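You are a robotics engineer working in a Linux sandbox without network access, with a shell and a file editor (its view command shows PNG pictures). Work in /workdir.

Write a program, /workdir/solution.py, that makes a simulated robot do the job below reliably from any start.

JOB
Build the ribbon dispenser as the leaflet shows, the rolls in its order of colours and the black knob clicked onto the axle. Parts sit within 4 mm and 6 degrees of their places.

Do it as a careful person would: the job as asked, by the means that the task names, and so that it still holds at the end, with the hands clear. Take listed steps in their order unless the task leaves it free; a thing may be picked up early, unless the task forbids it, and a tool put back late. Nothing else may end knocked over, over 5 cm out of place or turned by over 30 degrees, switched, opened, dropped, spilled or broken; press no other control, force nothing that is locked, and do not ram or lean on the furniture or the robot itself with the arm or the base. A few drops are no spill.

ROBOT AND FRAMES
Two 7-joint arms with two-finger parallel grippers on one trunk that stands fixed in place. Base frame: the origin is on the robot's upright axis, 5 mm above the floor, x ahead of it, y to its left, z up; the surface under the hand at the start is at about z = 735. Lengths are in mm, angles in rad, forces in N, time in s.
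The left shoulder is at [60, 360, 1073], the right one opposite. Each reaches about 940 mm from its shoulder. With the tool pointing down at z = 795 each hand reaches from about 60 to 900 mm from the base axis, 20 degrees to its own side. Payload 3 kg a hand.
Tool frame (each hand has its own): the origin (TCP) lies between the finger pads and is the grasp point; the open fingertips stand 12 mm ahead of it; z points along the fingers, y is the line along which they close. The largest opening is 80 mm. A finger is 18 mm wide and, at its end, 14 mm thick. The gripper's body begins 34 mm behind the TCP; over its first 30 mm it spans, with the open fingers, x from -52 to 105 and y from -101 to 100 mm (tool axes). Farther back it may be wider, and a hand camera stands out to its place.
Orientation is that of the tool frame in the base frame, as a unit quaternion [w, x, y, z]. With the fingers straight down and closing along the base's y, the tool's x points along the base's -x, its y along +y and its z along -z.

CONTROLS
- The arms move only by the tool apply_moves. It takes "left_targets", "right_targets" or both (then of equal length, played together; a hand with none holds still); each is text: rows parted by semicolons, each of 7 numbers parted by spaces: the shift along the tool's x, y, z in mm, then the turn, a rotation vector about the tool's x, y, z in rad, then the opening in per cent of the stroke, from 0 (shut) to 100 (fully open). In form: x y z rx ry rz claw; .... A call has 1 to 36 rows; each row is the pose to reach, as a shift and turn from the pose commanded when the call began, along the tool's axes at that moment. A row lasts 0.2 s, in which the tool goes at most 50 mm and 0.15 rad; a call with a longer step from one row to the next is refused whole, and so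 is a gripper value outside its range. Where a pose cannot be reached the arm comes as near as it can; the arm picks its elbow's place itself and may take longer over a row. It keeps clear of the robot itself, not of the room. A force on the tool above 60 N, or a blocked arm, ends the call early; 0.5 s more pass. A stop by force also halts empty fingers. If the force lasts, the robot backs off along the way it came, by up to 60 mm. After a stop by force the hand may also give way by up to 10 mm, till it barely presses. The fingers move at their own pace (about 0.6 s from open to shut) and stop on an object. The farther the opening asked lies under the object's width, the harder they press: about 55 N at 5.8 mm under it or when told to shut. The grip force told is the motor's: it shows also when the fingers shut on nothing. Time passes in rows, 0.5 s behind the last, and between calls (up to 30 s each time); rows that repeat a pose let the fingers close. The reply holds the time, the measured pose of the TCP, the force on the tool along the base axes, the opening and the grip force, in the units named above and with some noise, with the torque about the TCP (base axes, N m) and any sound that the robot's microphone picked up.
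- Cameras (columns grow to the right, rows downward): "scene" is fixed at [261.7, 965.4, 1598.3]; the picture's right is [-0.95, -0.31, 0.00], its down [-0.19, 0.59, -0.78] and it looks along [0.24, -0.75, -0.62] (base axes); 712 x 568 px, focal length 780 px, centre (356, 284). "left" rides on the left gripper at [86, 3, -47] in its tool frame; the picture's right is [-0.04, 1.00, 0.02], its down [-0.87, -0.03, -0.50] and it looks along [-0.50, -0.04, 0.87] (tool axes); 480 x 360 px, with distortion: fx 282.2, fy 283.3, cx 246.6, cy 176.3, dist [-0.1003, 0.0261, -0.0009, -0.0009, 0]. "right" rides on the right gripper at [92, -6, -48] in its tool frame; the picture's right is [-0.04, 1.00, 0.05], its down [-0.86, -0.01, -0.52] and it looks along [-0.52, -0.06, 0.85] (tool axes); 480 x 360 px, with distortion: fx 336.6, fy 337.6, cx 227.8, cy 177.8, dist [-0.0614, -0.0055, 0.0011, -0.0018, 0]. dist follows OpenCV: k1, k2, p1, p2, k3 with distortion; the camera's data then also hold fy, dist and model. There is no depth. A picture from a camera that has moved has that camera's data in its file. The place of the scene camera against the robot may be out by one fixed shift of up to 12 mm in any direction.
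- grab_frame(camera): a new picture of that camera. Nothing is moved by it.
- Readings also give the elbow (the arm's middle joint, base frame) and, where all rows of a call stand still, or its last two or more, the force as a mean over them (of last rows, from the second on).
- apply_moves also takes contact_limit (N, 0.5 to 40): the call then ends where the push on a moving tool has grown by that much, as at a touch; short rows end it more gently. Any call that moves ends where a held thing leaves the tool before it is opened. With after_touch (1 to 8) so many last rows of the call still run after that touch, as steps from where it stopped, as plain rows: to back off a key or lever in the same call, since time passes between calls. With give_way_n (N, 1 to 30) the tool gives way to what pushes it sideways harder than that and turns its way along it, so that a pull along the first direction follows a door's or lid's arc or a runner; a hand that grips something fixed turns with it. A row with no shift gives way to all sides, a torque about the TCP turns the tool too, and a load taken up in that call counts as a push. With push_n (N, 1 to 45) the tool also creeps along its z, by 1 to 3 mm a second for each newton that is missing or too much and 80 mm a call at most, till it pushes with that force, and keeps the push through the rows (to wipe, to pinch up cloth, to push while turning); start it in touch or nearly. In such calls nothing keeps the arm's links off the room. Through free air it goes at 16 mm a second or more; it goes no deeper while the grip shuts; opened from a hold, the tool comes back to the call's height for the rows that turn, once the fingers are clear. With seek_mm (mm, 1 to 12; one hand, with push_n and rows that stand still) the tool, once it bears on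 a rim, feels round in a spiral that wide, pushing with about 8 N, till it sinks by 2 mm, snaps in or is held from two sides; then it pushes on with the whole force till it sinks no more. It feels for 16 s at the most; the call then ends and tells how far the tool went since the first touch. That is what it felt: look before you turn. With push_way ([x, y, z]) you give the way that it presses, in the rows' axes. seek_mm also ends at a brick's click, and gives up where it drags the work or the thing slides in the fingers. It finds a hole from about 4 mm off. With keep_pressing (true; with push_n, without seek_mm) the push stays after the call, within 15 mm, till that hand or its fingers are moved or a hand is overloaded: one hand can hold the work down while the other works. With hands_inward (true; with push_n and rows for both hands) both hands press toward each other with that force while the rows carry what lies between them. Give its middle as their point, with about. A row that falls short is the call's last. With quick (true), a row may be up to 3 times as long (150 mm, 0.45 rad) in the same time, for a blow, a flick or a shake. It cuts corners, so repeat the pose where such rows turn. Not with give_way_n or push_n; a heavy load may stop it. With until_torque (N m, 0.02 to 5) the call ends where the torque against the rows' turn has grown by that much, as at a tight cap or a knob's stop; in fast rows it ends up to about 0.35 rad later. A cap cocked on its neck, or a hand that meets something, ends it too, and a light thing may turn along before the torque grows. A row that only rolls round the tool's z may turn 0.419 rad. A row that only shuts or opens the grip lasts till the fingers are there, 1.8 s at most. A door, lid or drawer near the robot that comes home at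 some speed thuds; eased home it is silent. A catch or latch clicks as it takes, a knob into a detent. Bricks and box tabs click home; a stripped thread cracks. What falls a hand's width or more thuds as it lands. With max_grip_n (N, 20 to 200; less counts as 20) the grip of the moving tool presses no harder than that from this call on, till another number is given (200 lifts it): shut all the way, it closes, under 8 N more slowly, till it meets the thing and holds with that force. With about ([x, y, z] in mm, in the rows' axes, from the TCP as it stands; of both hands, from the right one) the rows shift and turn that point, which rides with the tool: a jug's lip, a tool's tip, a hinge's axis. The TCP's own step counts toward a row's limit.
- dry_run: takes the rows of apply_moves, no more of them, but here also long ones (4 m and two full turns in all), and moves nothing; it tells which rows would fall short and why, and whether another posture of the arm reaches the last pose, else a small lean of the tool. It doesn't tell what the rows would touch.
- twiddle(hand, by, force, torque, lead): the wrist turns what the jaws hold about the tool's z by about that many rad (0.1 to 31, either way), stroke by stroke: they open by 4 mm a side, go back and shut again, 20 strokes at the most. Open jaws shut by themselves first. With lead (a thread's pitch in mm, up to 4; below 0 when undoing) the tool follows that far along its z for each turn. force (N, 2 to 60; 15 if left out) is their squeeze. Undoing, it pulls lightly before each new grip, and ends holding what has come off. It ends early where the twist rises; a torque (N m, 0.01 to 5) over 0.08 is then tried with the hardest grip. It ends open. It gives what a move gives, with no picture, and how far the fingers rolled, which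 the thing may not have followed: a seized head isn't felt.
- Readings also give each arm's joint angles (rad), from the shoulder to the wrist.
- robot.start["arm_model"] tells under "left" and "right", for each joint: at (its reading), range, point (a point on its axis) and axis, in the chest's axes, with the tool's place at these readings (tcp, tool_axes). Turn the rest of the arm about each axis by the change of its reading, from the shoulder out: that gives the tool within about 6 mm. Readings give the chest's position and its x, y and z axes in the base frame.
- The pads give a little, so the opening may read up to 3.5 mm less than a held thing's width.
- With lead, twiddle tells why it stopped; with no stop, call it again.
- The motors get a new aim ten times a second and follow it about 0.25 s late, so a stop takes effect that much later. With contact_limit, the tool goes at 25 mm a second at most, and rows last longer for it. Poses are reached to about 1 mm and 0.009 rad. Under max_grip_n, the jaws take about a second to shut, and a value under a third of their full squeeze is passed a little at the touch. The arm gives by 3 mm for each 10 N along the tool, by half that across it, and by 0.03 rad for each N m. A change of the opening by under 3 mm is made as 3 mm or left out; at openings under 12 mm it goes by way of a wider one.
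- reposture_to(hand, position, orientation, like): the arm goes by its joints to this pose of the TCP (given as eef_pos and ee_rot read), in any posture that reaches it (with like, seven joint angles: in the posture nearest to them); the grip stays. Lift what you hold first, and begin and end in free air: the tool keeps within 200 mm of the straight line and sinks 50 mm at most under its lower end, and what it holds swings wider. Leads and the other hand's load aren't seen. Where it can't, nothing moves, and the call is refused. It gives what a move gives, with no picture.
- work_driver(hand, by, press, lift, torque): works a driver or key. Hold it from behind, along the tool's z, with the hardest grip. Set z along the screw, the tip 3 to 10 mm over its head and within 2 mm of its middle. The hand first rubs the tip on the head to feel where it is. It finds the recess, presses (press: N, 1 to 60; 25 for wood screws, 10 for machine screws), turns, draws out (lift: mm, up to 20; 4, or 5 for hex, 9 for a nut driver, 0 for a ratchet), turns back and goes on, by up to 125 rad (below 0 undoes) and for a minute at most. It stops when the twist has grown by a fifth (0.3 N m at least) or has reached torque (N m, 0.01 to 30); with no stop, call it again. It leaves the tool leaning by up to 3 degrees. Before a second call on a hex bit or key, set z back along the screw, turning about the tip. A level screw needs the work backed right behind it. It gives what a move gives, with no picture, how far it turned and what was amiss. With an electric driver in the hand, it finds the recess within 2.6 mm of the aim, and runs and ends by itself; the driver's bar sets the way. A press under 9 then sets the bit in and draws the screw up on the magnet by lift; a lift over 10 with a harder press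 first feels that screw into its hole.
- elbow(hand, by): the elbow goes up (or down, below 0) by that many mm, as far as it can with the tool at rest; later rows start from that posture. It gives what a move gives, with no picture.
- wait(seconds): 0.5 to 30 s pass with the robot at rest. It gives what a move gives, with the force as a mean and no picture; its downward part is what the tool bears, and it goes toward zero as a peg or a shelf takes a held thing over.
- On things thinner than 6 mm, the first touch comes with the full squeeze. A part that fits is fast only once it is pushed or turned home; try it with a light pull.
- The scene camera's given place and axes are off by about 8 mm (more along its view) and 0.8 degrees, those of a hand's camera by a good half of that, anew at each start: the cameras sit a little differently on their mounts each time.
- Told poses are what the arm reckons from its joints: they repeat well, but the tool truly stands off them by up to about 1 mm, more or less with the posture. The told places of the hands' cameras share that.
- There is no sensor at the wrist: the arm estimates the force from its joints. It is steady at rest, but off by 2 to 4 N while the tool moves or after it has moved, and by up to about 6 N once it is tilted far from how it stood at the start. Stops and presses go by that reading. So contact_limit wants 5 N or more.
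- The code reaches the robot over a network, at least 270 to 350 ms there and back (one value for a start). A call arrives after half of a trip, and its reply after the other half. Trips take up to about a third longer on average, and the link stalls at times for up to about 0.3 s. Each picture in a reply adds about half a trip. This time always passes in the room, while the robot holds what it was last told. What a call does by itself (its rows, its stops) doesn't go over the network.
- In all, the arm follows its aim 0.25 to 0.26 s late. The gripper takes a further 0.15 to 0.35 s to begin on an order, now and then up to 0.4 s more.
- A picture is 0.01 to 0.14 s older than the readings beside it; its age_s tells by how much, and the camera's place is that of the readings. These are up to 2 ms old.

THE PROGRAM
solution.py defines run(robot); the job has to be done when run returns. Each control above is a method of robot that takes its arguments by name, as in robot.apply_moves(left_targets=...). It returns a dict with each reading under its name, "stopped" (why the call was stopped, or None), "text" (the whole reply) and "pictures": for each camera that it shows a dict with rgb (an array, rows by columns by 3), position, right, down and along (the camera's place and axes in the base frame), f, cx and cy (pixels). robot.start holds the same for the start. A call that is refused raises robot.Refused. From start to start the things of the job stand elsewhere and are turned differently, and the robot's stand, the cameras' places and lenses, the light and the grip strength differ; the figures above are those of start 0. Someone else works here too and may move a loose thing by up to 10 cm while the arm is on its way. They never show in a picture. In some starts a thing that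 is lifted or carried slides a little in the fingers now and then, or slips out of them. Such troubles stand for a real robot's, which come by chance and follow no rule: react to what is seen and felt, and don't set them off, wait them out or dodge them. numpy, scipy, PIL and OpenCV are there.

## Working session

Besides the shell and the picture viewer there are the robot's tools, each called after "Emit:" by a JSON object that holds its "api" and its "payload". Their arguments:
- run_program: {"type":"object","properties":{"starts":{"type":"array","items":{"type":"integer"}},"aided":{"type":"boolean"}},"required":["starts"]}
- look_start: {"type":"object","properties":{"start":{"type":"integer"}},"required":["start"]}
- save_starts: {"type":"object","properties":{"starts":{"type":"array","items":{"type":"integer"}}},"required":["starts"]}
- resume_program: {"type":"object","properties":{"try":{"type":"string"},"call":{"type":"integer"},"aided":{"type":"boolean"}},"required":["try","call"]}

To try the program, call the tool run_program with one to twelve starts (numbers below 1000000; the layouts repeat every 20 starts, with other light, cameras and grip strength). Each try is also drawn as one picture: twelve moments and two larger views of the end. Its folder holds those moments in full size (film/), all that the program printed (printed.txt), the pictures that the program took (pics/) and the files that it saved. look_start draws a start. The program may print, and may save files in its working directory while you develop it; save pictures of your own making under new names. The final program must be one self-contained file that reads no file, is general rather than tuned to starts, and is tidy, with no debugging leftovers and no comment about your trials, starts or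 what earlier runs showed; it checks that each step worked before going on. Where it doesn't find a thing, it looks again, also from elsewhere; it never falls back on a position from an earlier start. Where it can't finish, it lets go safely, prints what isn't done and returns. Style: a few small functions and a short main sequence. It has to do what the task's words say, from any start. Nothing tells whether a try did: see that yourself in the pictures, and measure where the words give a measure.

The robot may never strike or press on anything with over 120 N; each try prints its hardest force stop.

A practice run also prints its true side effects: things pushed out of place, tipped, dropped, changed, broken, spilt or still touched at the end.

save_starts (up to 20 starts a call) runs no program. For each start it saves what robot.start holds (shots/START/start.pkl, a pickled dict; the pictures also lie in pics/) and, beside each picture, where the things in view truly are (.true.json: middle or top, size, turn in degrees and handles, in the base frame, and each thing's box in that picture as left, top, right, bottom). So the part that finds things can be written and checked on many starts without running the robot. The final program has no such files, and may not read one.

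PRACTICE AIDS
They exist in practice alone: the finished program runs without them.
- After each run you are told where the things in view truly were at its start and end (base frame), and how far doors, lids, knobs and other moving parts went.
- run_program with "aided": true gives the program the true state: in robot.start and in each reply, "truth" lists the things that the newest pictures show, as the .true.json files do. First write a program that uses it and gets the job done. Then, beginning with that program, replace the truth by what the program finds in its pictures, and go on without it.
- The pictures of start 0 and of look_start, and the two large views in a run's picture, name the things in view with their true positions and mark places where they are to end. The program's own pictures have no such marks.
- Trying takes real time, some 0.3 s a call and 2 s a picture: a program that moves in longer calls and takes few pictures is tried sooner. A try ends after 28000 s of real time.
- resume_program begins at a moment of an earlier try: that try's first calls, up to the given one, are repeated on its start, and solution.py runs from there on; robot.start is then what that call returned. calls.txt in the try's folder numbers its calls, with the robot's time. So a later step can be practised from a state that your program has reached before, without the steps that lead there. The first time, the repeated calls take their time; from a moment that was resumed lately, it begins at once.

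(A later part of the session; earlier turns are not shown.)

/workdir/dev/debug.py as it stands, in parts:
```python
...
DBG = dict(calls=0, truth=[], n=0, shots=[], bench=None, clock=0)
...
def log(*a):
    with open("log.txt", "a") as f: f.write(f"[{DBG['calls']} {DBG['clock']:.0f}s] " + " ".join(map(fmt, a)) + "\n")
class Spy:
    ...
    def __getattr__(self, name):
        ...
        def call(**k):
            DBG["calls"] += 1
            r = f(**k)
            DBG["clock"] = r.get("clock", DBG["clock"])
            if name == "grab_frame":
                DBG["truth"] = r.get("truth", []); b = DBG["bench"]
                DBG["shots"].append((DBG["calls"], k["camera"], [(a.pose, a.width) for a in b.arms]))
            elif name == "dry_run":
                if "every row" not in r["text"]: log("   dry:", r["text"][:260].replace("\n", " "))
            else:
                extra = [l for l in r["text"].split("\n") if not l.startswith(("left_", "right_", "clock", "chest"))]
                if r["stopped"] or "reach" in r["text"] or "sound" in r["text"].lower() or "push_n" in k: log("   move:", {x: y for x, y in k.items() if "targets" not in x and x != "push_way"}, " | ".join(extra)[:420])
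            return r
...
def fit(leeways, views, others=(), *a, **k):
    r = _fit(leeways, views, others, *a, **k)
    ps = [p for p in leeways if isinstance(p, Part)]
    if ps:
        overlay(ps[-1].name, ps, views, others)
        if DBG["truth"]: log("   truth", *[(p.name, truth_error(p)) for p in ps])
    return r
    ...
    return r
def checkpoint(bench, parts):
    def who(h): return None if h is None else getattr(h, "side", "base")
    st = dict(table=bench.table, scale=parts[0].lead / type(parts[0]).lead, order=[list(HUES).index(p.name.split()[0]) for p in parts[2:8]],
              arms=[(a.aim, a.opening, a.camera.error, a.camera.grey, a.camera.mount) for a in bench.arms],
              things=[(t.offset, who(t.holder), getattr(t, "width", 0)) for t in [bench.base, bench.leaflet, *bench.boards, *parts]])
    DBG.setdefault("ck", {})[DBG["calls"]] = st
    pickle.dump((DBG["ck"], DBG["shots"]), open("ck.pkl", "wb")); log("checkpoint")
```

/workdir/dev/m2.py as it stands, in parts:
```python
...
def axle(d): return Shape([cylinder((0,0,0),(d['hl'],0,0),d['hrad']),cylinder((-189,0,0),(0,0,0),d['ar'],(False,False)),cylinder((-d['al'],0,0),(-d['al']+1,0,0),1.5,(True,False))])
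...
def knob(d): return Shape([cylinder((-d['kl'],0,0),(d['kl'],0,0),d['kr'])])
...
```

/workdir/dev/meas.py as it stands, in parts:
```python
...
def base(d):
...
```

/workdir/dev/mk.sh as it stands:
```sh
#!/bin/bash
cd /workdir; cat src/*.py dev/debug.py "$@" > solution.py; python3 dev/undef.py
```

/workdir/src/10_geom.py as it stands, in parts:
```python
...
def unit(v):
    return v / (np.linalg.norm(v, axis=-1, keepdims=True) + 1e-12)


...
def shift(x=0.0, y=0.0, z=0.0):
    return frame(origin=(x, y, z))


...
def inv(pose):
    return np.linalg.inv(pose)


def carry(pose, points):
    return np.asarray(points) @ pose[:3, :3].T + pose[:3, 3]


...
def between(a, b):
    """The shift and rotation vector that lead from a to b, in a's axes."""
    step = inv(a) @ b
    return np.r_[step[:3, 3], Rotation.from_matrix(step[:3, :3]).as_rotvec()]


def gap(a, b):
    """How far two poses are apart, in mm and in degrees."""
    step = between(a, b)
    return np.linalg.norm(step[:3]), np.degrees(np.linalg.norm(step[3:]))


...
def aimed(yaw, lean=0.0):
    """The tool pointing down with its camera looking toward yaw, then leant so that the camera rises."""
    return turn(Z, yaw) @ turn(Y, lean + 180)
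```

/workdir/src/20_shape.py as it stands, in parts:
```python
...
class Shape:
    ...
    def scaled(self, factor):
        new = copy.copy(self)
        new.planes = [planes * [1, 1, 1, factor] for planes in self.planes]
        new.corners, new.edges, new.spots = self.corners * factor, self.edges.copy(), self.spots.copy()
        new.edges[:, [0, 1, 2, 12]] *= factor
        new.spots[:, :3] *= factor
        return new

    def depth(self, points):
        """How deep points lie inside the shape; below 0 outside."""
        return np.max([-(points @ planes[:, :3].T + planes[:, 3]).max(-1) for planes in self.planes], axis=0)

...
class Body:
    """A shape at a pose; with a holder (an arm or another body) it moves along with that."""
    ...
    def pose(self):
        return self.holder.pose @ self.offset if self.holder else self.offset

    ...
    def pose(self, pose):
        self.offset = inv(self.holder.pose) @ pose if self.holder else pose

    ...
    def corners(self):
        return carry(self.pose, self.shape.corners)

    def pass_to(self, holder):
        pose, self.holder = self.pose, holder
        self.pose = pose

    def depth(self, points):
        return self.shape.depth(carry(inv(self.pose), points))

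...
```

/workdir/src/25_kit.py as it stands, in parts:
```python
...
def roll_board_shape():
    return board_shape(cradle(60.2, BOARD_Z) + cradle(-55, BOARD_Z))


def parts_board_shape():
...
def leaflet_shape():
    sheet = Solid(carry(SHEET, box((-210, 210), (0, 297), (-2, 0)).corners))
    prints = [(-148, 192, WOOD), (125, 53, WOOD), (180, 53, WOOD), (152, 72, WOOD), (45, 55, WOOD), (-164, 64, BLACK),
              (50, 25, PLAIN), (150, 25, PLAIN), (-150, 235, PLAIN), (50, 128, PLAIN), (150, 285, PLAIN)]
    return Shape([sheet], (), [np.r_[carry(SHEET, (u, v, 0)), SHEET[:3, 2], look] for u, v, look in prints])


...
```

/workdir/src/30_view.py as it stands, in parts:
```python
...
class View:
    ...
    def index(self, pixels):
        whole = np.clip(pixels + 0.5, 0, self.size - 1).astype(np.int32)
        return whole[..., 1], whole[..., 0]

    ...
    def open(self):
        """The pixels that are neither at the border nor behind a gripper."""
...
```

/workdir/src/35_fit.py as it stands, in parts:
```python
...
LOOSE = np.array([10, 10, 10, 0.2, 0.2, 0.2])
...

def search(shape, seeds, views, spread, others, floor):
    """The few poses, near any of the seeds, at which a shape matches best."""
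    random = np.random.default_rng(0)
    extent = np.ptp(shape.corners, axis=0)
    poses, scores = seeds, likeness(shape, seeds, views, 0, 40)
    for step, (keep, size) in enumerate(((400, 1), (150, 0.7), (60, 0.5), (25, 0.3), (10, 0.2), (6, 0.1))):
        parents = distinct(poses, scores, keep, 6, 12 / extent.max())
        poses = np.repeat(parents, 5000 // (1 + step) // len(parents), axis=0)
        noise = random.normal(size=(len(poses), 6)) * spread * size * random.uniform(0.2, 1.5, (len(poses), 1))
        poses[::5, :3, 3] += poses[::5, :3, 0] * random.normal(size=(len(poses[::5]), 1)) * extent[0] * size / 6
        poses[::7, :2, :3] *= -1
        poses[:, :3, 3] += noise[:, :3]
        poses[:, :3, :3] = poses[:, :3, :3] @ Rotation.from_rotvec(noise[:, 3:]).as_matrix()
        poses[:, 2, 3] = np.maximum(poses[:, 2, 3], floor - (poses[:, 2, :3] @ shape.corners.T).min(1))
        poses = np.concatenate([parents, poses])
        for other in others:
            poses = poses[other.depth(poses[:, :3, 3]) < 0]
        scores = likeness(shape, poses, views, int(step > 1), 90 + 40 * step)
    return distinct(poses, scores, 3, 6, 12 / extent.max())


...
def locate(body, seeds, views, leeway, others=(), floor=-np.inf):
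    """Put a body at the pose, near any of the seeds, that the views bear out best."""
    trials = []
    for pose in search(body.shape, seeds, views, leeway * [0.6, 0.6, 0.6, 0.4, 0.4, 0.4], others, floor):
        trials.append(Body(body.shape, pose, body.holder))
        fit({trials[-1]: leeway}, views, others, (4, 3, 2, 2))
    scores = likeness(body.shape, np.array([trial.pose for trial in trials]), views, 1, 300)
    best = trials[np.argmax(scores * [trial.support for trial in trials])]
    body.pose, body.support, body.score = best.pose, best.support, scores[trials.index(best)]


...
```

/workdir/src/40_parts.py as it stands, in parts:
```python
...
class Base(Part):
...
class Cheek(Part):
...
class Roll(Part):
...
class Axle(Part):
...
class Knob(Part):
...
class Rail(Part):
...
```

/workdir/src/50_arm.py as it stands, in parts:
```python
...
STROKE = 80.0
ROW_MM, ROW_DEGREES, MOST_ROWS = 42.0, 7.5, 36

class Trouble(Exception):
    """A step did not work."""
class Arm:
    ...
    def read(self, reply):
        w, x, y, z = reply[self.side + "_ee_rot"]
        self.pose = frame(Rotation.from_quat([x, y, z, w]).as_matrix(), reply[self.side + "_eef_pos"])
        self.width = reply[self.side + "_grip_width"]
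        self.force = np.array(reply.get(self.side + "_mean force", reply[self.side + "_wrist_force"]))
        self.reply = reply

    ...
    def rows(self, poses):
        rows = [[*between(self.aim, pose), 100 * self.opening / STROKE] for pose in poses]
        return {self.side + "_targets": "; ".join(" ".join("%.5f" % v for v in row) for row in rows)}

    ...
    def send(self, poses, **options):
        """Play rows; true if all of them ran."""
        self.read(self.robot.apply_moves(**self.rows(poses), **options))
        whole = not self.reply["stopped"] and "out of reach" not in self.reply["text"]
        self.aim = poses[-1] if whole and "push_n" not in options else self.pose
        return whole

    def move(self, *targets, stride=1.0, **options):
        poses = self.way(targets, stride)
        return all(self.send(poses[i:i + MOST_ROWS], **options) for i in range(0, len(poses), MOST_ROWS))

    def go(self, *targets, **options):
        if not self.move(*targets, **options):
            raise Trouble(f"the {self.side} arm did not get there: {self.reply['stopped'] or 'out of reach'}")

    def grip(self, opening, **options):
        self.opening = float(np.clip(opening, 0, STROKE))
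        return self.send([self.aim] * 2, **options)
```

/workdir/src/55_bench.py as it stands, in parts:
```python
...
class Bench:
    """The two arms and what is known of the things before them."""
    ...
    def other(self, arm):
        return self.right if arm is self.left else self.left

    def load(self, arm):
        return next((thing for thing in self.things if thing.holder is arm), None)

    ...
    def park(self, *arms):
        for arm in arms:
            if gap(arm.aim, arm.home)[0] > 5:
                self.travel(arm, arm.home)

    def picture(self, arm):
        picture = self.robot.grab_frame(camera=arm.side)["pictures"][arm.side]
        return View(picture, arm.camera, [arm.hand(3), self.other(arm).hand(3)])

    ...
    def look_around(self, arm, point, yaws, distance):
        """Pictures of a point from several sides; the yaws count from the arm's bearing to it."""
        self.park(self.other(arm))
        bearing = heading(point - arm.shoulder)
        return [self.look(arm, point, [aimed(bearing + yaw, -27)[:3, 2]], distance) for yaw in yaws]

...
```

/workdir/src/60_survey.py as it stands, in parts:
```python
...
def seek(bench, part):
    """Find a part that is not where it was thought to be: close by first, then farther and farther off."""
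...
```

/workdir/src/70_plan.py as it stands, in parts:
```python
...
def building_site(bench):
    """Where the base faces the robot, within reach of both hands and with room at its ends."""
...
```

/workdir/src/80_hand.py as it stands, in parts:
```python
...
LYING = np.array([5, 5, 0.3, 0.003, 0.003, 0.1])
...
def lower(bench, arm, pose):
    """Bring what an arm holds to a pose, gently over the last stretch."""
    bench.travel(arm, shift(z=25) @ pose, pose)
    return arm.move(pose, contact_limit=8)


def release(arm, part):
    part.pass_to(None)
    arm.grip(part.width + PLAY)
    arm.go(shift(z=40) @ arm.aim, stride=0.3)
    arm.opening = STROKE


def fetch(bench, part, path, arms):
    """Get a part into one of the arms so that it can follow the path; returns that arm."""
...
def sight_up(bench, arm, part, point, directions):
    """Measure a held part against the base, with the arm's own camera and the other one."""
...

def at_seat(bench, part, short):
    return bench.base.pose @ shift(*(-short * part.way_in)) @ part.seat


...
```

Emit:
{"api": "run_program", "payload": {"starts": [0,11], "aided": true}}

```text
start 0: the program crashed; ended at 284 s after 146 calls; force stops 0; side effects: ribbon cheek1 is still touched; picture: runs/011_start0/film.png
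truly, at the start (base frame, mm): ribbon dispenser base middle [602.0, 1.0, 749.0], turned -5.0 degrees; ribbon roll middle [639.0, 200.0, 763.0], turned 11.0 degrees; ribbon roll middle [540.0, 291.0, 765.0], turned -144.0 degrees; ribbon roll middle [537.0, 340.0, 765.0], turned -148.0 degrees; ribbon roll middle [543.0, 243.0, 765.0], turned -144.0 degrees; ribbon roll middle [645.0, 322.0, 765.0], turned -144.0 degrees; ribbon roll middle [648.0, 274.0, 765.0], turned -148.0 degrees; wooden cheek middle [665.0, -319.0, 779.0], turned 74.0 degrees; wooden cheek middle [645.0, -390.0, 779.0], turned 74.0 degrees; steel axle middle [557.0, -339.0, 752.0], turned 164.0 degrees; wooden rail middle [444.0, -380.0, 749.0], turned -106.0 degrees; black end knob middle [584.0, -369.0, 748.0], turned -49.0 degrees; parts board middle [592.0, 283.0, 747.0], turned -86.0 degrees; parts board middle [576.0, -342.0, 744.0], turned -106.0 degrees
truly, at the end (base frame, mm): ribbon dispenser base middle [603.0, -28.0, 749.0], turned -105.0 degrees; ribbon roll middle [639.0, 200.0, 763.0], turned 11.0 degrees; ribbon roll middle [540.0, 291.0, 765.0], turned -144.0 degrees; ribbon roll middle [537.0, 340.0, 765.0], turned -148.0 degrees; ribbon roll middle [543.0, 243.0, 765.0], turned -144.0 degrees; ribbon roll middle [645.0, 322.0, 765.0], turned -144.0 degrees; ribbon roll middle [648.0, 274.0, 765.0], turned -148.0 degrees; wooden cheek middle [630.0, 47.0, 782.0], turned 75.0 degrees; wooden cheek middle [645.0, -390.0, 809.0], turned 74.0 degrees; steel axle middle [557.0, -339.0, 752.0], turned 164.0 degrees; wooden rail middle [445.0, -380.0, 749.0], turned -106.0 degrees; black end knob middle [584.0, -368.0, 748.0], turned -49.0 degrees; parts board middle [577.0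, -341.0, 744.0], turned -106.0 degrees; parts board middle [592.0, 283.0, 747.0], turned -86.0 degrees
Traceback (most recent call last):
  File "solution.py", line 1277, in run
    put_in(bench, part)
    ~~~~~~^^^^^^^^^^^^^
  File "solution.py", line 1255, in put_in
    lower(bench, arm, tool(part.lead + 3))
    ~~~~~^^^^^^^^^^^^^^^^^^^^^^^^^^^^^^^^^
  File "solution.py", line 1199, in lower
    bench.travel(arm, shift(z=25) @ pose, pose)
    ~~~~~~~~~~~~^^^^^^^^^^^^^^^^^^^^^^^^^^^^^^^
  File "solution.py", line 912, in travel
    raise Trouble(f"the {arm.side} arm found no way")
<run_path>.Trouble: the right arm found no way

start 11: the program crashed; ended at 289 s after 154 calls; force stops 0; side effects: none; picture: runs/011_start11/film.png
truly, at the start (base frame, mm): ribbon dispenser base middle [756.0, -157.0, 760.0], turned -147.0 degrees; ribbon roll middle [783.0, 93.0, 778.0], turned -22.0 degrees; ribbon roll middle [679.0, 177.0, 778.0], turned 166.0 degrees; ribbon roll middle [791.0, 193.0, 778.0], turned -7.0 degrees; ribbon roll middle [787.0, 143.0, 778.0], turned -7.0 degrees; ribbon roll middle [675.0, 127.0, 778.0], turned 5.0 degrees; ribbon roll middle [683.0, 227.0, 778.0], turned -132.0 degrees; wooden cheek middle [807.0, -415.0, 792.0], turned 99.0 degrees; wooden cheek middle [813.0, -468.0, 792.0], turned 88.0 degrees; steel axle middle [712.0, -438.0, 764.0], turned 178.0 degrees; wooden rail middle [606.0, -471.0, 763.0], turned 75.0 degrees; black end knob middle [832.0, -518.0, 760.0], turned 48.0 degrees; parts board middle [732.0, -436.0, 755.0], turned -92.0 degrees; parts board middle [731.0, 161.0, 758.0], turned -95.0 degrees
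truly, at the end (base frame, mm): ribbon dispenser base middle [611.0, -100.0, 760.0], turned -105.0 degrees; ribbon roll middle [783.0, 93.0, 778.0], turned -22.0 degrees; ribbon roll middle [679.0, 177.0, 778.0], turned 166.0 degrees; ribbon roll middle [791.0, 193.0, 778.0], turned -7.0 degrees; ribbon roll middle [787.0, 143.0, 778.0], turned -7.0 degrees; ribbon roll middle [675.0, 127.0, 778.0], turned 5.0 degrees; ribbon roll middle [683.0, 227.0, 778.0], turned -132.0 degrees; wooden cheek middle [640.0, -22.0, 795.0], turned 75.0 degrees; wooden cheek middle [813.0, -468.0, 792.0], turned 88.0 degrees; steel axle middle [712.0, -438.0, 764.0], turned 178.0 degrees; wooden rail middle [606.0, -471.0, 763.0], turned 75.0 degrees; black end knob middle [832.0, -518.0, 760.0], turned 48.0 degrees; parts board middle [732.0, -436.0, 755.0], turned -92.0 degrees; leaflet middle [1040.0, -225.0, 878.0], turned -84.0 degrees
Traceback (most recent call last):
  File "solution.py", line 1277, in run
    put_in(bench, part)
    ~~~~~~^^^^^^^^^^^^^
  File "solution.py", line 1253, in put_in
    arm = fetch(bench, part, [at_seat(bench, part, short) for short in (part.lead, 0)], bench.arms)
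  File "solution.py", line 1216, in fetch
    pick(bench, part, move)
    ~~~~^^^^^^^^^^^^^^^^^^^
  File "solution.py", line 1185, in pick
    raise Trouble(f"the {part.name} is not where it was seen")
<run_path>.Trouble: the right cheek is not where it was seen
```

```bash
cd /workdir && cat runs/011_start0/log.txt | cut -c1-420 | uniq -f2; echo; cat runs/011_start11/log.txt | cut -c1-420 | uniq -f2 | grep -v "roll True"
```

```text
[24 38s] find fixture True 0.70 0.62 [607.3   3.5 727.8] [ 1.   -0.09 -0.  ] 6s 
[24 38s] find fixture True 0.99 0.57 [942.1  34.4 737.1] [ 0.01 -1.    0.  ] 2s 
[56 88s] find fixture True 0.75 0.55 [591.2 282.4 736.2] [ 0.07 -1.    0.  ] 4s 
[56 88s] find fixture True 0.78 0.63 [ 576.2 -340.4  736.9] [-0.27 -0.96  0.  ] 4s 
[77 141s] find purple roll True 0.81 0.40 [638.8 201.3 765.3] [-0.    1.    0.03] 4s [-0.2  1.3  2.3]
[77 141s] find orange roll True 0.78 0.45 [539.7 291.7 767.2] [-0.07  1.   -0.  ] 3s [-0.3  0.7  2.2]
[77 141s] find yellow roll True 0.69 0.41 [536.6 339.6 767.2] [ 0.07 -1.   -0.  ] 3s [-0.4 -0.4  2.2]
[77 141s] find green roll True 0.77 0.35 [542.9 243.5 767.2] [ 0.06 -1.    0.01] 3s [-0.1  0.5  2.2]
[77 141s] find red roll True 0.78 0.32 [644.2 322.7 767. ] [-0.07  1.    0.01] 3s [-0.8  0.7  2. ]
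[77 141s] find blue roll True 0.71 0.46 [649.8 272.7 763.1] [ 0.06 -1.    0.01] 3s [ 1.8 -1.3 -1.9]
[88 175s] find left cheek True 0.89 0.59 [ 665.2 -318.5  774.1] [-0.27 -0.96  0.  ] 4s [0.2 0.5 0.2]
[88 175s] find right cheek True 0.89 0.54 [ 644.8 -390.   774.3] [-0.27 -0.96  0.  ] 3s [-0.2 -0.   0.3]
[88 175s] find rail True 0.93 0.78 [ 444.8 -379.7  750.1] [0.28 0.96 0.  ] 2s [0.8 0.3 1.1]
[88 175s] find knob True 0.96 0.43 [ 584.2 -368.4  747.7] [-0.   -0.01 -1.  ] 2s [ 0.2  0.6 -0.3]
[88 175s] find axle True 0.66 0.63 [ 558.2 -338.8  752.2] [-0.27 -0.96  0.  ] 3s [1.2 0.2 0.2]
[88 175s] checkpoint
[88 175s] plan base w55 l(602,8,757 y-5 l0 d569 r73)>l(610,-30,757 y-105 l-0 d596 r-25)
[93 200s]    truth (base [0.2 0.4 0.5])
[93 200s] pick base 0.95 (0.66 0.29)
[96 207s] width 55.20 55
[108 227s]    truth (base [0.2 0.7 0.5])
[108 227s] site 0.97 [-0.9  0.1 -0.  -0.   0.1  0.1]
[108 227s] checkpoint
[108 227s] plan left cheek w52 r(665,-319,794 y74 l0 d523 r25)>r(631,47,798 y75 l-0 d617 r-5)
[113 237s]    truth (left cheek [0.3 0.6 0.2])
[113 237s] pick left cheek 0.91 (0.16 0.14)
[116 244s] width 52.00 52
[124 257s]    truth (base [-0.3  1.   0.5]) (left cheek [0.2 0.9 1. ])
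[124 257s] sight left cheek 0.94 0.82 [-0.1 -0.5  0.1  0.3 -0.2 -0. ] [-0.8 -0.2 -0.2 -0.   0.8  0.1]
[126 261s]    move: {'contact_limit': 8} right joints allow a turn about the tool's z of: [0.0, -3.491] | stopped in row 1 (right hand): the force on the tool changed by as much as was asked; the commanded pose now lies on the row's line, as far along as the tool got
[126 261s] in left cheek [ 0.2  0.3  0.4  0.  -0.  -0.1] [ 0.4 -0.2  1.9] stopped in row 1 (right hand): the force on the tool changed by as much as was asked; the commanded pose now lies on the row's line, as far along as the tool got
[130 268s] checkpoint
[130 268s] plan right cheek w9 r(645,-390,795 y-16 l-0 d503 r-58)>r(589,-105,798 y-195 l0 d503 r94)
[133 272s]    truth (right cheek [ 0.4 -0.2  0.3])
[133 272s] pick right cheek 0.74 (0.64 0.10)
[136 278s] width 9.20 9
[138 280s]    dry: right hand would fall short: row 5, 6, 7 (row 5: joint 7 at its end (1 is at the shoulder); short by 13.0 mm and 0.995 rad; another posture of the arm reaches the last pose)
[139 280s]    dry: right hand would fall short: row 5, 6, 7 (row 5: joint 7 at its end (1 is at the shoulder); short by 13.0 mm and 0.977 rad; another posture of the arm reaches the last pose)
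[141 280s]    dry: right hand would fall short: row 6, 7, 8, 9 (row 6: joint 7 at its end (1 is at the shoulder); short by 13.0 mm and 0.977 rad; another posture of the arm reaches the last pose)
[142 280s]    dry: right hand would fall short: row 6, 7, 8, 9 (row 6: joint 2, 7 at its end (1 is at the shoulder); short by 13.0 mm and 0.96 rad; another posture of the arm reaches the last pose)
[143 280s]    dry: right hand would fall short: row 6, 7, 8, 9 (row 6: joint 2, 7 at its end (1 is at the shoulder); short by 14.0 mm and 0.942 rad; another posture of the arm reaches the last pose)
[144 280s]    dry: right hand would fall short: row 6, 7, 8, 9 (row 6: joint 2, 7 at its end (1 is at the shoulder); short by 14.0 mm and 0.995 rad; another posture of the arm reaches the last pose)
[145 280s]    dry: right hand would fall short: row 6, 7, 8, 9 (row 6: joint 2, 7 at its end (1 is at the shoulder); short by 14.0 mm and 0.977 rad; another posture of the arm reaches the last pose)
[146 280s]    dry: right hand would fall short: row 6, 7, 8, 9 (row 6: joint 2, 7 at its end (1 is at the shoulder); short by 14.0 mm and 0.942 rad; another posture of the arm reaches the last pose)

[24 34s] find fixture True 0.80 0.58 [ 750.2 -162.9  750.3] [-0.84 -0.55  0.  ] 7s 
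[24 34s] find fixture True 0.91 0.62 [1042.1 -222.9  742.6] [ 0.13 -0.99 -0.  ] 2s 
[25 34s]    dry: left hand would fall short: row 6, 7 (row 6: joint 7 at its end (1 is at the shoulder); short by 12.0 mm and 0.506 rad; another posture of the arm reaches the last pose)
[26 34s]    dry: left hand would fall short: row 6, 7 (row 6: joint 7 at its end (1 is at the shoulder); short by 12.0 mm and 0.524 rad; another posture of the arm reaches the last pose)
[27 34s]    dry: left hand would fall short: row 6, 7 (row 6: joint 7 at its end (1 is at the shoulder); short by 13.0 mm and 0.559 rad; another posture of the arm reaches the last pose)
[28 34s]    dry: left hand would fall short: row 6, 7 (row 6: joint 7 at its end (1 is at the shoulder); short by 14.0 mm and 0.611 rad; another posture of the arm reaches the last pose)
[29 34s]    dry: left hand would fall short: row 7, 8, 9 (row 7: joint 7 at its end (1 is at the shoulder); short by 10.0 mm and 0.471 rad; another posture of the arm reaches the last pose)
[30 34s]    dry: left hand would fall short: row 7, 8, 9 (row 7: joint 7 at its end (1 is at the shoulder); short by 11.0 mm and 0.471 rad; another posture of the arm reaches the last pose)
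[31 34s]    dry: left hand would fall short: row 7, 8, 9 (row 7: joint 7 at its end (1 is at the shoulder); short by 11.0 mm and 0.506 rad; another posture of the arm reaches the last pose)
[32 34s]    dry: left hand would fall short: row 7, 8, 9 (row 7: joint 7 at its end (1 is at the shoulder); short by 12.0 mm and 0.576 rad; another posture of the arm reaches the last pose)
[33 34s]    dry: left hand would fall short: row 7, 8, 9 (row 7: joint 7 at its end (1 is at the shoulder); short by 11.0 mm and 0.489 rad; another posture of the arm reaches the last pose)
[34 34s]    dry: left hand would fall short: row 7, 8, 9 (row 7: joint 7 at its end (1 is at the shoulder); short by 11.0 mm and 0.506 rad; another posture of the arm reaches the last pose)
[35 34s]    dry: left hand would fall short: row 7, 8, 9 (row 7: joint 7 at its end (1 is at the shoulder); short by 12.0 mm and 0.541 rad; another posture of the arm reaches the last pose)
[36 34s]    dry: left hand would fall short: row 7, 8, 9 (row 7: joint 7 at its end (1 is at the shoulder); short by 13.0 mm and 0.611 rad; another posture of the arm reaches the last pose)
[37 34s]    dry: left hand would fall short: row 6, 7 (row 6: joint 7 at its end (1 is at the shoulder); short by 19.0 mm and 0.82 rad; another posture of the arm reaches the last pose)
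[39 34s]    dry: left hand would fall short: row 6, 7 (row 6: joint 7 at its end (1 is at the shoulder); short by 20.0 mm and 0.855 rad; another posture of the arm reaches the last pose)
[40 34s]    dry: left hand would fall short: row 6, 7 (row 6: joint 7 at its end (1 is at the shoulder); short by 20.0 mm and 0.908 rad; another posture of the arm reaches the last pose)
[41 34s]    dry: left hand would fall short: row 7, 8, 9 (row 7: joint 7 at its end (1 is at the shoulder); short by 18.0 mm and 0.785 rad; another posture of the arm reaches the last pose)
[43 34s]    dry: left hand would fall short: row 7, 8, 9 (row 7: joint 7 at its end (1 is at the shoulder); short by 18.0 mm and 0.82 rad; another posture of the arm reaches the last pose)
[44 34s]    dry: left hand would fall short: row 7, 8, 9 (row 7: joint 7 at its end (1 is at the shoulder); short by 19.0 mm and 0.873 rad; another posture of the arm reaches the last pose)
[45 34s]    dry: left hand would fall short: row 7, 8, 9 (row 7: joint 7 at its end (1 is at the shoulder); short by 18.0 mm and 0.803 rad; another posture of the arm reaches the last pose)
[47 34s]    dry: left hand would fall short: row 7, 8, 9 (row 7: joint 7 at its end (1 is at the shoulder); short by 18.0 mm and 0.838 rad; another posture of the arm reaches the last pose)
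[48 34s]    dry: left hand would fall short: row 7, 8, 9 (row 7: joint 7 at its end (1 is at the shoulder); short by 18.0 mm and 0.89 rad; another posture of the arm reaches the last pose)
[80 105s] find fixture True 0.73 0.51 [730.2 161.  746.7] [-0.08 -1.   -0.  ] 5s 
[80 105s] find fixture True 0.81 0.55 [ 731.4 -434.7  746.8] [-0.03 -1.   -0.  ] 3s 
[112 197s] find left cheek True 0.86 0.45 [ 807.7 -414.4  786.1] [-0.16  0.99 -0.  ] 4s [ 0.7  0.7 -0.6]
[112 197s] find right cheek True 0.66 0.40 [ 806.9 -409.3  784.9] [0.01 1.   0.03] 3s [-0.2  5.6 -1.8]
[112 197s] find rail True 0.92 0.55 [ 606.8 -470.   763.3] [-0.25 -0.97 -0.02] 2s [0.8 1.  0.3]
[112 197s] find knob True 0.72 0.43 [ 833.3 -518.1  756.9] [ 0.08 -0.01 -1.  ] 3s [ 1.3 -0.1 -3.1]
[112 197s] find axle False 0.58 0.61 [ 712.2 -437.6  761. ] [-0.04 -1.    0.01] 3s [ 0.2  0.4 -3. ]
[112 197s] checkpoint
[112 197s] plan base w57 r(760,-163,768 y33 l0 d647 r-28)>r(620,-100,768 y75 l-0 d538 r5)
[115 216s]    truth (base [0.3 0.6 0.7])
[115 216s] pick base 0.97 (0.59 0.18)
[118 223s] width 57.50 57
[130 244s]    truth (base [ 0.2 -0.1  0.6])
[130 244s] site 0.95 [ 0.2 -0.3 -0.   0.2  0.2 -0.1]
[130 244s] checkpoint
[130 244s] plan left cheek w54 r(808,-414,807 y-261 l0 d664 r58)>r(641,-21,811 y75 l-0 d586 r-0)
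[133 249s]    truth (left cheek [ 0.5  0.8 -0.5])
[133 249s] pick left cheek 0.91 (0.33 0.26)
[136 256s] width 54.10 54
[144 269s]    truth (base [0.1 0.1 0.6]) (left cheek [0.1 0.4 0.4])
[144 269s] sight left cheek 0.95 0.89 [-0.1 -0.1  0.1  0.1 -0.2 -0.1] [ 0.3 -0.3 -0.1  0.1 -0.2 -0.1]
[146 273s]    move: {'contact_limit': 8} right joints allow a turn about the tool's z of: [0.349, -3.491] | stopped in row 1 (right hand): the force on the tool changed by as much as was asked; the commanded pose now lies on the row's line, as far along as the tool got
[146 273s] in left cheek [-1.1  0.2 12.1 -0.1 -0.  -0. ] [ 0.8 -0.9  3.8] stopped in row 1 (right hand): the force on the tool changed by as much as was asked; the commanded pose now lies on the row's line, as far along as the tool got
[147 277s]    move: {'push_n': 12, 'seek_mm': 3} right joints allow a turn about the tool's z of: [0.175, -3.491] | the right tool went since the first touch: [-0.8, -2.0, -11.5] | stopped in row 3 (right hand): it sank and bears again, or is held from two sides; the commanded pose is now the measured one
[147 277s] seek [ 1.6 -0.4  0.7 -0.2 -0.8  0.1] [0.19 0.3  8.4 ] clock: 277.1
left_eef_pos: [507.0, 26.5, 908.6]
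left_ee_rot: [0.337, 0.121, 0.932, -0.045]
left_wrist_force: [-2.2, 0.7, 2.0]
left_mean force: [-1.91, -0.2, 1.53]
left_ft_torque: [-0.22, -0.18, -0.06]
left_grip_width: 79.9
left_joint angles: [0.255, 0.236, 0.319, 2.313, -1.862, 0.262, 2.065]
left_elbow: [199.0, 297.0, 1362.1]
right_eef_pos: [640.5, -21.4, 811.5]
right_ee_rot: [-0.004, -0.609, 0.793, -0.003]
right_wrist_force: [0.2, 0.5, 2.0]
right_mean force: [0.19, 0.3, 8.4]
right_ft_torque: [-0.11, -0.08, -0.04]
right_grip_width: 54.1
right_joint angles: [0.038, 0.831, 0.565, 1.674, -0.585, 0.817, -0.44]
right_elbow: [339.0, -305.0, 1234.0]
right joints allow a turn about the tool's z of: [0.175, -3.491]
the right tool went since the first touch: [-0.8, -2.0, -11.5]
chest position: [0.1, 0.2, 1072.9]
chest axes: [[1.0, 0.0, -0.0001], [0.0, 1.0, 0.0], [0.0001, 0.0, 1.0]]
stopped in row 3 (right hand): it sank and bears again, or is held from two sides; the commanded pose is now the measured one
[151 284s] checkpoint
[151 284s] plan right cheek w9 r(807,-409,806 y-1 l-0 d663 r-42)>r(598,-179,811 y-195 l0 d482 r101)
[154 288s]    truth (right cheek [-8.9 58.7 -1.8])
[154 288s] pick right cheek 0.26 (2.82 2.59)
```

```bash
cd /workdir && python3 - <<'EOF'
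s=open('src/50_arm.py').read()
s=s.replace("42.0, 7.5, 36","42.0, 7.5, 23")
s=s.replace('''        rows = [[*between(self.aim, pose), 100 * self.opening / STROKE] for pose in poses]
''','''        rows = np.array([[*between(self.aim, pose), 100 * self.opening / STROKE] for pose in poses])
        for before, spin in zip(rows[:, 3:6], rows[1:, 3:6]):
            if np.linalg.norm(spin - before) > np.pi:
                spin -= 2 * np.pi * unit(spin)
''')
open('src/50_arm.py','w').write(s)
s=open('src/35_fit.py').read()
s=s.replace("def search(shape, seeds, views, spread, others, floor):","def search(shape, seeds, views, spread, taken, floor):")
s=s.replace('''    """The few poses, near any of the seeds, at which a shape matches best."""''','''    """The few poses, near any of the seeds but off the places that are taken, at which a shape matches best."""''')
s=s.replace('''        for other in others:
            poses = poses[other.depth(poses[:, :3, 3]) < 0]
''','''        for place in taken:
            poses = poses[np.linalg.norm(poses[:, :3, 3] - place, axis=1) > 19]
''').replace('''    trials = []
''','''    trials, taken = [], [other.pose[:3, 3] for other in others if type(other) is type(body)]
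''').replace("0.4, 0.4, 0.4], others, floor):","0.4, 0.4, 0.4], taken, floor):")
open('src/35_fit.py','w').write(s)

s=open('src/80_hand.py').read()
s=s[:s.index('def at_seat')]
open('src/80_hand.py','w').write(s)
s=open('dev/debug.py').read()
s=s.replace('("left_", "right_", "clock", "chest")','("left_", "right_", "clock", "chest", "left joints", "right joints")').replace('" | ".join(extra)[:420]','" | ".join(extra).replace("the commanded pose now lies on the row\'s line, as far along as the tool got", "").replace("the force on the tool changed by as much as was asked", "touch").replace("the commanded pose is now the measured one", "")[:420]')
s+='''
def restore(bench, st):
    s = st["scale"]; bench.table = st["table"]
    for a, (aim, op, err, grey, mount) in zip(bench.arms, st["arms"]): a.aim, a.opening, a.camera.error, a.camera.grey, a.camera.mount = aim, op, err, grey, mount
    bench.base, bench.leaflet, bench.boards = Base(s), Body(leaflet_shape()), [Body(roll_board_shape().scaled(s)), Body(parts_board_shape().scaled(s))]
    parts = [Cheek(s, -1), Cheek(s, 1), *[Roll(s, c, i) for i, c in enumerate(st["order"])], Axle(s), Knob(s), Rail(s)]
    bench.things = [bench.base, bench.leaflet, *bench.boards, *parts]
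    for t, (off, who, w) in zip(bench.things, st["things"]): t.offset, t.holder, t.width = off, who and getattr(bench, who), w
    return parts
'''
open('dev/debug.py','w').write(s)
EOF
cat > dev/res.py <<'EOF'
# res.py rundir call : build a solution that restores the state at that checkpoint
import sys,pickle,base64,os
ck=pickle.load(open(f'/workdir/runs/{sys.argv[1]}/ck.pkl','rb'))[0]; st=ck[int(sys.argv[2])]
open('/tmp/res_tail.py','w').write(f'''
import base64
_ST = pickle.loads(base64.b64decode({base64.b64encode(pickle.dumps(st))!r}))
survey = lambda bench: restore(bench, _ST)
DBG["calls"] = {sys.argv[2]}
if {int(sys.argv[2])>min(ck) or len(sys.argv)>4}: set_out = lambda *a: None
_run = run
def run(robot):
    robot.start["pictures"] = {{s: dict(right=X, down=Y, along=Z, position=X) for s in ("left", "right")}}
    _run(robot)
''')
os.system('/workdir/dev/mk.sh '+' '.join(sys.argv[3:4])+' /tmp/res_tail.py')
EOF
cat > src/90_steps.py <<'EOF'
# ---------------------------------------------------------------- the leaflet's steps

AXLE_SHORT = 16.0


def at_seat(bench, part, short):
    """The pose of a part that is so many mm short of its seat."""
    return bench.base.pose @ shift(*(-short * part.way_in)) @ part.seat


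def tool_at(bench, part, short):
    return at_seat(bench, part, short) @ inv(part.offset)


def press(bench, arm, part, force, **options):
    way = (inv(arm.aim) @ bench.base.pose)[:3, :3] @ part.way_in
    arm.send([arm.aim] * 5, push_n=force, push_way=way.tolist(), **options)
    log("press", between(at_seat(bench, part, 0), part.pose), arm.force, bench.other(arm).force)


def set_out(bench, base):
    site = building_site(bench)
    arm = fetch(bench, base, [site], bench.arms)
    lower(bench, arm, site @ inv(base.offset))
    release(arm, base)
    fit({base: LYING}, bench.look_around(arm, site[:3, 3], (-50, 50), 190), bench.things)
    log("site", base.support, between(site, base.pose))


def put_in(bench, part):
    arm = fetch(bench, part, [at_seat(bench, part, short) for short in (part.lead, 0)], bench.arms)
    lower(bench, arm, tool_at(bench, part, part.lead + 3))
    closing = arm.pose[:3, 1]
    sight_up(bench, arm, part, part.pose[:3, 3] - 20 * Z * isinstance(part, Cheek), [] if isinstance(part, Roll) else [(closing, -closing)])
    arm.go(tool_at(bench, part, part.lead - 2))
    arm.move(tool_at(bench, part, -1), contact_limit=8)
    log("in", part.name, between(at_seat(bench, part, 0), part.pose), arm.force)
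    if gap(at_seat(bench, part, 0), part.pose)[0] > 4:
        press(bench, arm, part, 12, seek_mm=3)
    release(arm, part)
    check(bench, arm, part)


def check(bench, arm, part):
    bench.park(bench.other(arm))
    part.holder, part.offset = bench.base, part.seat
    fit({bench.base: LYING, part: LOOSE}, bench.look_around(arm, part.pose[:3, 3], (-40, 40), 170), bench.things)
    log("check", part.name, bench.base.support, part.support, between(part.seat, part.offset))
    part.offset = part.seat


def thread(bench, axle):
    arm = fetch(bench, axle, [at_seat(bench, axle, short) for short in np.linspace(axle.lead, AXLE_SHORT, 12)], [bench.right])
    lower(bench, arm, tool_at(bench, axle, axle.lead + 3))
    across = bench.base.pose[:3, 1]
    sight_up(bench, arm, axle, carry(axle.pose, -85 * X), [(-Z,), (across, -across)])
    arm.go(tool_at(bench, axle, axle.lead - 3))
    for short in (axle.lead - 30, 100, AXLE_SHORT):
        arm.move(tool_at(bench, axle, short), contact_limit=8)
        log("in", between(at_seat(bench, axle, 0), axle.pose), arm.force)
        before = bench.base.pose
        fit({bench.base: LYING}, [bench.picture(bench.left)], bench.things)
        log("base", bench.base.support, between(before, bench.base.pose))
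    release(arm, axle)
    back_up(bench, axle)
    arm.go(shift(*(10 * bench.base.pose[:3, 0])) @ arm.aim)
    arm.opening = STROKE
    check(bench, arm, axle)


def back_up(bench, axle):
    """Push the axle's head home with the side of the shut fingers, and stay behind it."""
    behind = shift(axle.shape.corners[:, 0].max() + 9, 0, 2) @ aimed(180)
    bench.right.grip(0)
    lower(bench, bench.right, at_seat(bench, axle, AXLE_SHORT + 8) @ behind)
    bench.right.move(at_seat(bench, axle, -0.5) @ behind, contact_limit=10)


def click_on(bench, knob):
    arm = fetch(bench, knob, [at_seat(bench, knob, short) for short in (knob.lead, 2)], [bench.left])
    lower(bench, arm, tool_at(bench, knob, knob.lead + 3))
    across = bench.base.pose[:3, 1]
    sight_up(bench, arm, knob, carry(knob.pose, 9 * X), [(across, -across)])
    arm.go(tool_at(bench, knob, knob.lead - 3))
    back_up(bench, next(thing for thing in bench.things if isinstance(thing, Axle)))
    checkpoint(bench)
    arm.move(tool_at(bench, knob, 0), contact_limit=6)
    log("in", between(at_seat(bench, knob, 0), knob.pose), arm.force)
    press(bench, arm, knob, 45, seek_mm=3)
    release(arm, knob)
    bench.right.go(shift(*(10 * bench.base.pose[:3, 0])) @ bench.right.aim)
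    bench.right.opening = STROKE
    check(bench, arm, knob)


def persist(step, bench, part):
    for _ in range(4):
        try:
            return step(bench, part)
        except Trouble as trouble:
            log("TROUBLE", trouble)
            if part.holder in bench.arms and abs(part.holder.width - part.width) > 5:
                part.pass_to(None)
            if not part.holder:
                for arm in bench.arms:
                    arm.opening = STROKE
                seek(bench, part)
    raise Trouble(f"the {part.name} is not in place")


def run(robot):
    bench = Bench(robot)
    parts = bench.parts = survey(bench)
    checkpoint(bench)
    persist(set_out, bench, bench.base)
    for part in parts:
        if part.holder is not bench.base:
            checkpoint(bench)
            persist({Axle: thread, Knob: click_on}.get(type(part), put_in), bench, part)
    bench.park(*bench.arms)
    checkpoint(bench)
EOF
python3 - <<'EOF'
s=open('/workdir/dev/debug.py').read()
s=s.replace("def checkpoint(bench, parts):\n","def checkpoint(bench):\n    parts = bench.parts; bench.robot.wait(seconds=0.5)\n")
s+='''
_run0 = run
def run(robot):
    try: _run0(robot)
    except Exception:
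        import traceback; log(traceback.format_exc()); print("CRASH", traceback.format_exc()[-200:])
    log("cpu", time.process_time())
'''
open('/workdir/dev/debug.py','w').write(s)
EOF
dev/mk.sh
```

```text
1454 lines
```

Emit:
{"api": "run_program", "payload": {"starts": [0,11,14], "aided": true}}

```text
start 0: the program ran to its end; ended at 678 s after 456 calls; force stops 0; side effects: none; picture: runs/012_start0/film.png
truly, at the start (base frame, mm): ribbon dispenser base middle [602.0, 1.0, 749.0], turned -5.0 degrees; ribbon roll middle [639.0, 200.0, 763.0], turned 11.0 degrees; ribbon roll middle [540.0, 291.0, 765.0], turned -144.0 degrees; ribbon roll middle [537.0, 340.0, 765.0], turned -148.0 degrees; ribbon roll middle [543.0, 243.0, 765.0], turned -144.0 degrees; ribbon roll middle [645.0, 322.0, 765.0], turned -144.0 degrees; ribbon roll middle [648.0, 274.0, 765.0], turned -148.0 degrees; wooden cheek middle [665.0, -319.0, 779.0], turned 74.0 degrees; wooden cheek middle [645.0, -390.0, 779.0], turned 74.0 degrees; steel axle middle [557.0, -339.0, 752.0], turned 164.0 degrees; wooden rail middle [444.0, -380.0, 749.0], turned -106.0 degrees; black end knob middle [584.0, -369.0, 748.0], turned -49.0 degrees; parts board middle [592.0, 283.0, 747.0], turned -86.0 degrees; parts board middle [576.0, -342.0, 744.0], turned -106.0 degrees
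truly, at the end (base frame, mm): ribbon dispenser base middle [581.0, -27.0, 749.0], turned -89.0 degrees; ribbon roll middle [588.0, 9.0, 769.0], turned -179.0 degrees; ribbon roll middle [588.0, -15.0, 769.0], turned 168.0 degrees; ribbon roll middle [589.0, -38.0, 769.0], turned -6.0 degrees; ribbon roll middle [589.0, -63.0, 769.0], turned 1.0 degrees; ribbon roll middle [589.0, -87.0, 769.0], turned -179.0 degrees; wooden cheek middle [588.0, 53.0, 782.0], turned 91.0 degrees; wooden cheek middle [589.0, -106.0, 782.0], turned 91.0 degrees; steel axle middle [589.0, -106.0, 768.0], turned -172.0 degrees; wooden rail middle [444.0, -380.0, 749.0], turned -106.0 degrees; parts board middle [576.0, -342.0, 744.0], turned -106.0 degrees; leaflet middle [935.0, 36.0, 867.0], turned -90.0 degrees; parts board middle [592.0, 282.0, 747.0], turned -86.0 degrees
CRASH self.travel(arm, arm.home)
    ~~~~~~~~~~~^^^^^^^^^^^^^^^
  File "solution.py", line 915, in travel
    raise Trouble(f"the {arm.side} arm found no way")
<run_path>.Trouble: the left arm found no way

start 11: the program ran to its end; ended at 441 s after 214 calls; force stops 1, the hardest at 80 N; side effects: none; picture: runs/012_start11/film.png
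truly, at the start (base frame, mm): ribbon dispenser base middle [756.0, -157.0, 760.0], turned -147.0 degrees; ribbon roll middle [783.0, 93.0, 778.0], turned -22.0 degrees; ribbon roll middle [679.0, 177.0, 778.0], turned 166.0 degrees; ribbon roll middle [791.0, 193.0, 778.0], turned -7.0 degrees; ribbon roll middle [787.0, 143.0, 778.0], turned -7.0 degrees; ribbon roll middle [675.0, 127.0, 778.0], turned 5.0 degrees; ribbon roll middle [683.0, 227.0, 778.0], turned -132.0 degrees; wooden cheek middle [807.0, -415.0, 792.0], turned 99.0 degrees; wooden cheek middle [813.0, -468.0, 792.0], turned 88.0 degrees; steel axle middle [712.0, -438.0, 764.0], turned 178.0 degrees; wooden rail middle [606.0, -471.0, 763.0], turned 75.0 degrees; black end knob middle [832.0, -518.0, 760.0], turned 48.0 degrees; parts board middle [732.0, -436.0, 755.0], turned -92.0 degrees; parts board middle [731.0, 161.0, 758.0], turned -95.0 degrees
truly, at the end (base frame, mm): ribbon dispenser base middle [612.0, -98.0, 760.0], turned -105.0 degrees; ribbon roll middle [783.0, 93.0, 778.0], turned -22.0 degrees; ribbon roll middle [679.0, 177.0, 778.0], turned 166.0 degrees; ribbon roll middle [791.0, 193.0, 778.0], turned -7.0 degrees; ribbon roll middle [787.0, 143.0, 778.0], turned -7.0 degrees; ribbon roll middle [675.0, 127.0, 778.0], turned 5.0 degrees; ribbon roll middle [683.0, 227.0, 778.0], turned -132.0 degrees; wooden cheek middle [644.0, -14.0, 807.0], turned -114.0 degrees; wooden cheek middle [813.0, -468.0, 792.0], turned 88.0 degrees; steel axle middle [712.0, -438.0, 764.0], turned 178.0 degrees; wooden rail middle [606.0, -471.0, 763.0], turned 75.0 degrees; black end knob middle [832.0, -518.0, 760.0], turned 48.0 degrees; parts board middle [732.0, -436.0, 755.0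], turned -92.0 degrees; parts board middle [731.0, 161.0, 758.0], turned -95.0 degrees; leaflet middle [1040.0, -225.0, 878.0], turned -84.0 degrees
CRASH ^^^^^^^^^^^^^^^^^^^^^^^^^^^^^^^^^^^^^^^^^^^^^^^^^
  File "solution.py", line 1349, in persist
    raise Trouble(f"the {part.name} is not in place")
<run_path>.Trouble: the right cheek is not in place

start 14: the program ran to its end; ended at 800 s after 413 calls; force stops 0; side effects: none; picture: runs/012_start14/film.png
truly, at the start (base frame, mm): ribbon dispenser base middle [778.0, -52.0, 757.0], turned -117.0 degrees; ribbon roll middle [697.0, 193.0, 775.0], turned -6.0 degrees; ribbon roll middle [814.0, 206.0, 775.0], turned 16.0 degrees; ribbon roll middle [820.0, 258.0, 775.0], turned -9.0 degrees; ribbon roll middle [703.0, 245.0, 775.0], turned 27.0 degrees; ribbon roll middle [808.0, 155.0, 775.0], turned -5.0 degrees; ribbon roll middle [709.0, 297.0, 775.0], turned -9.0 degrees; wooden cheek middle [862.0, -380.0, 789.0], turned 91.0 degrees; wooden cheek middle [862.0, -460.0, 789.0], turned 91.0 degrees; steel axle middle [757.0, -434.0, 761.0], turned -180.0 degrees; wooden rail middle [670.0, -447.0, 762.0], turned 88.0 degrees; black end knob middle [877.0, -546.0, 756.0], turned -16.0 degrees; parts board middle [756.0, 226.0, 755.0], turned -97.0 degrees
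truly, at the end (base frame, mm): ribbon dispenser base middle [634.0, -47.0, 757.0], turned -96.0 degrees; ribbon roll middle [649.0, 18.0, 779.0], turned -6.0 degrees; ribbon roll middle [646.0, -9.0, 778.0], turned 174.0 degrees; ribbon roll middle [643.0, -35.0, 779.0], turned -6.0 degrees; ribbon roll middle [641.0, -60.0, 779.0], turned 174.0 degrees; ribbon roll middle [638.0, -87.0, 779.0], turned -6.0 degrees; ribbon roll middle [635.0, -113.0, 779.0], turned 174.0 degrees; wooden cheek middle [633.0, -133.0, 793.0], turned 84.0 degrees; wooden cheek middle [651.0, 38.0, 793.0], turned 84.0 degrees; steel axle middle [757.0, -434.0, 761.0], turned -179.0 degrees; wooden rail middle [670.0, -447.0, 762.0], turned 88.0 degrees; black end knob middle [877.0, -545.0, 756.0], turned -16.0 degrees; parts board middle [777.0, -430.0, 752.0], turned -89.0 degrees
CRASH ne 1348, in persist
    seek(bench, part)
    ~~~~^^^^^^^^^^^^^
  File "solution.py", line 1055, in seek
    raise Trouble(f"the {part.name} was not found")
<run_path>.Trouble: the axle was not found
```

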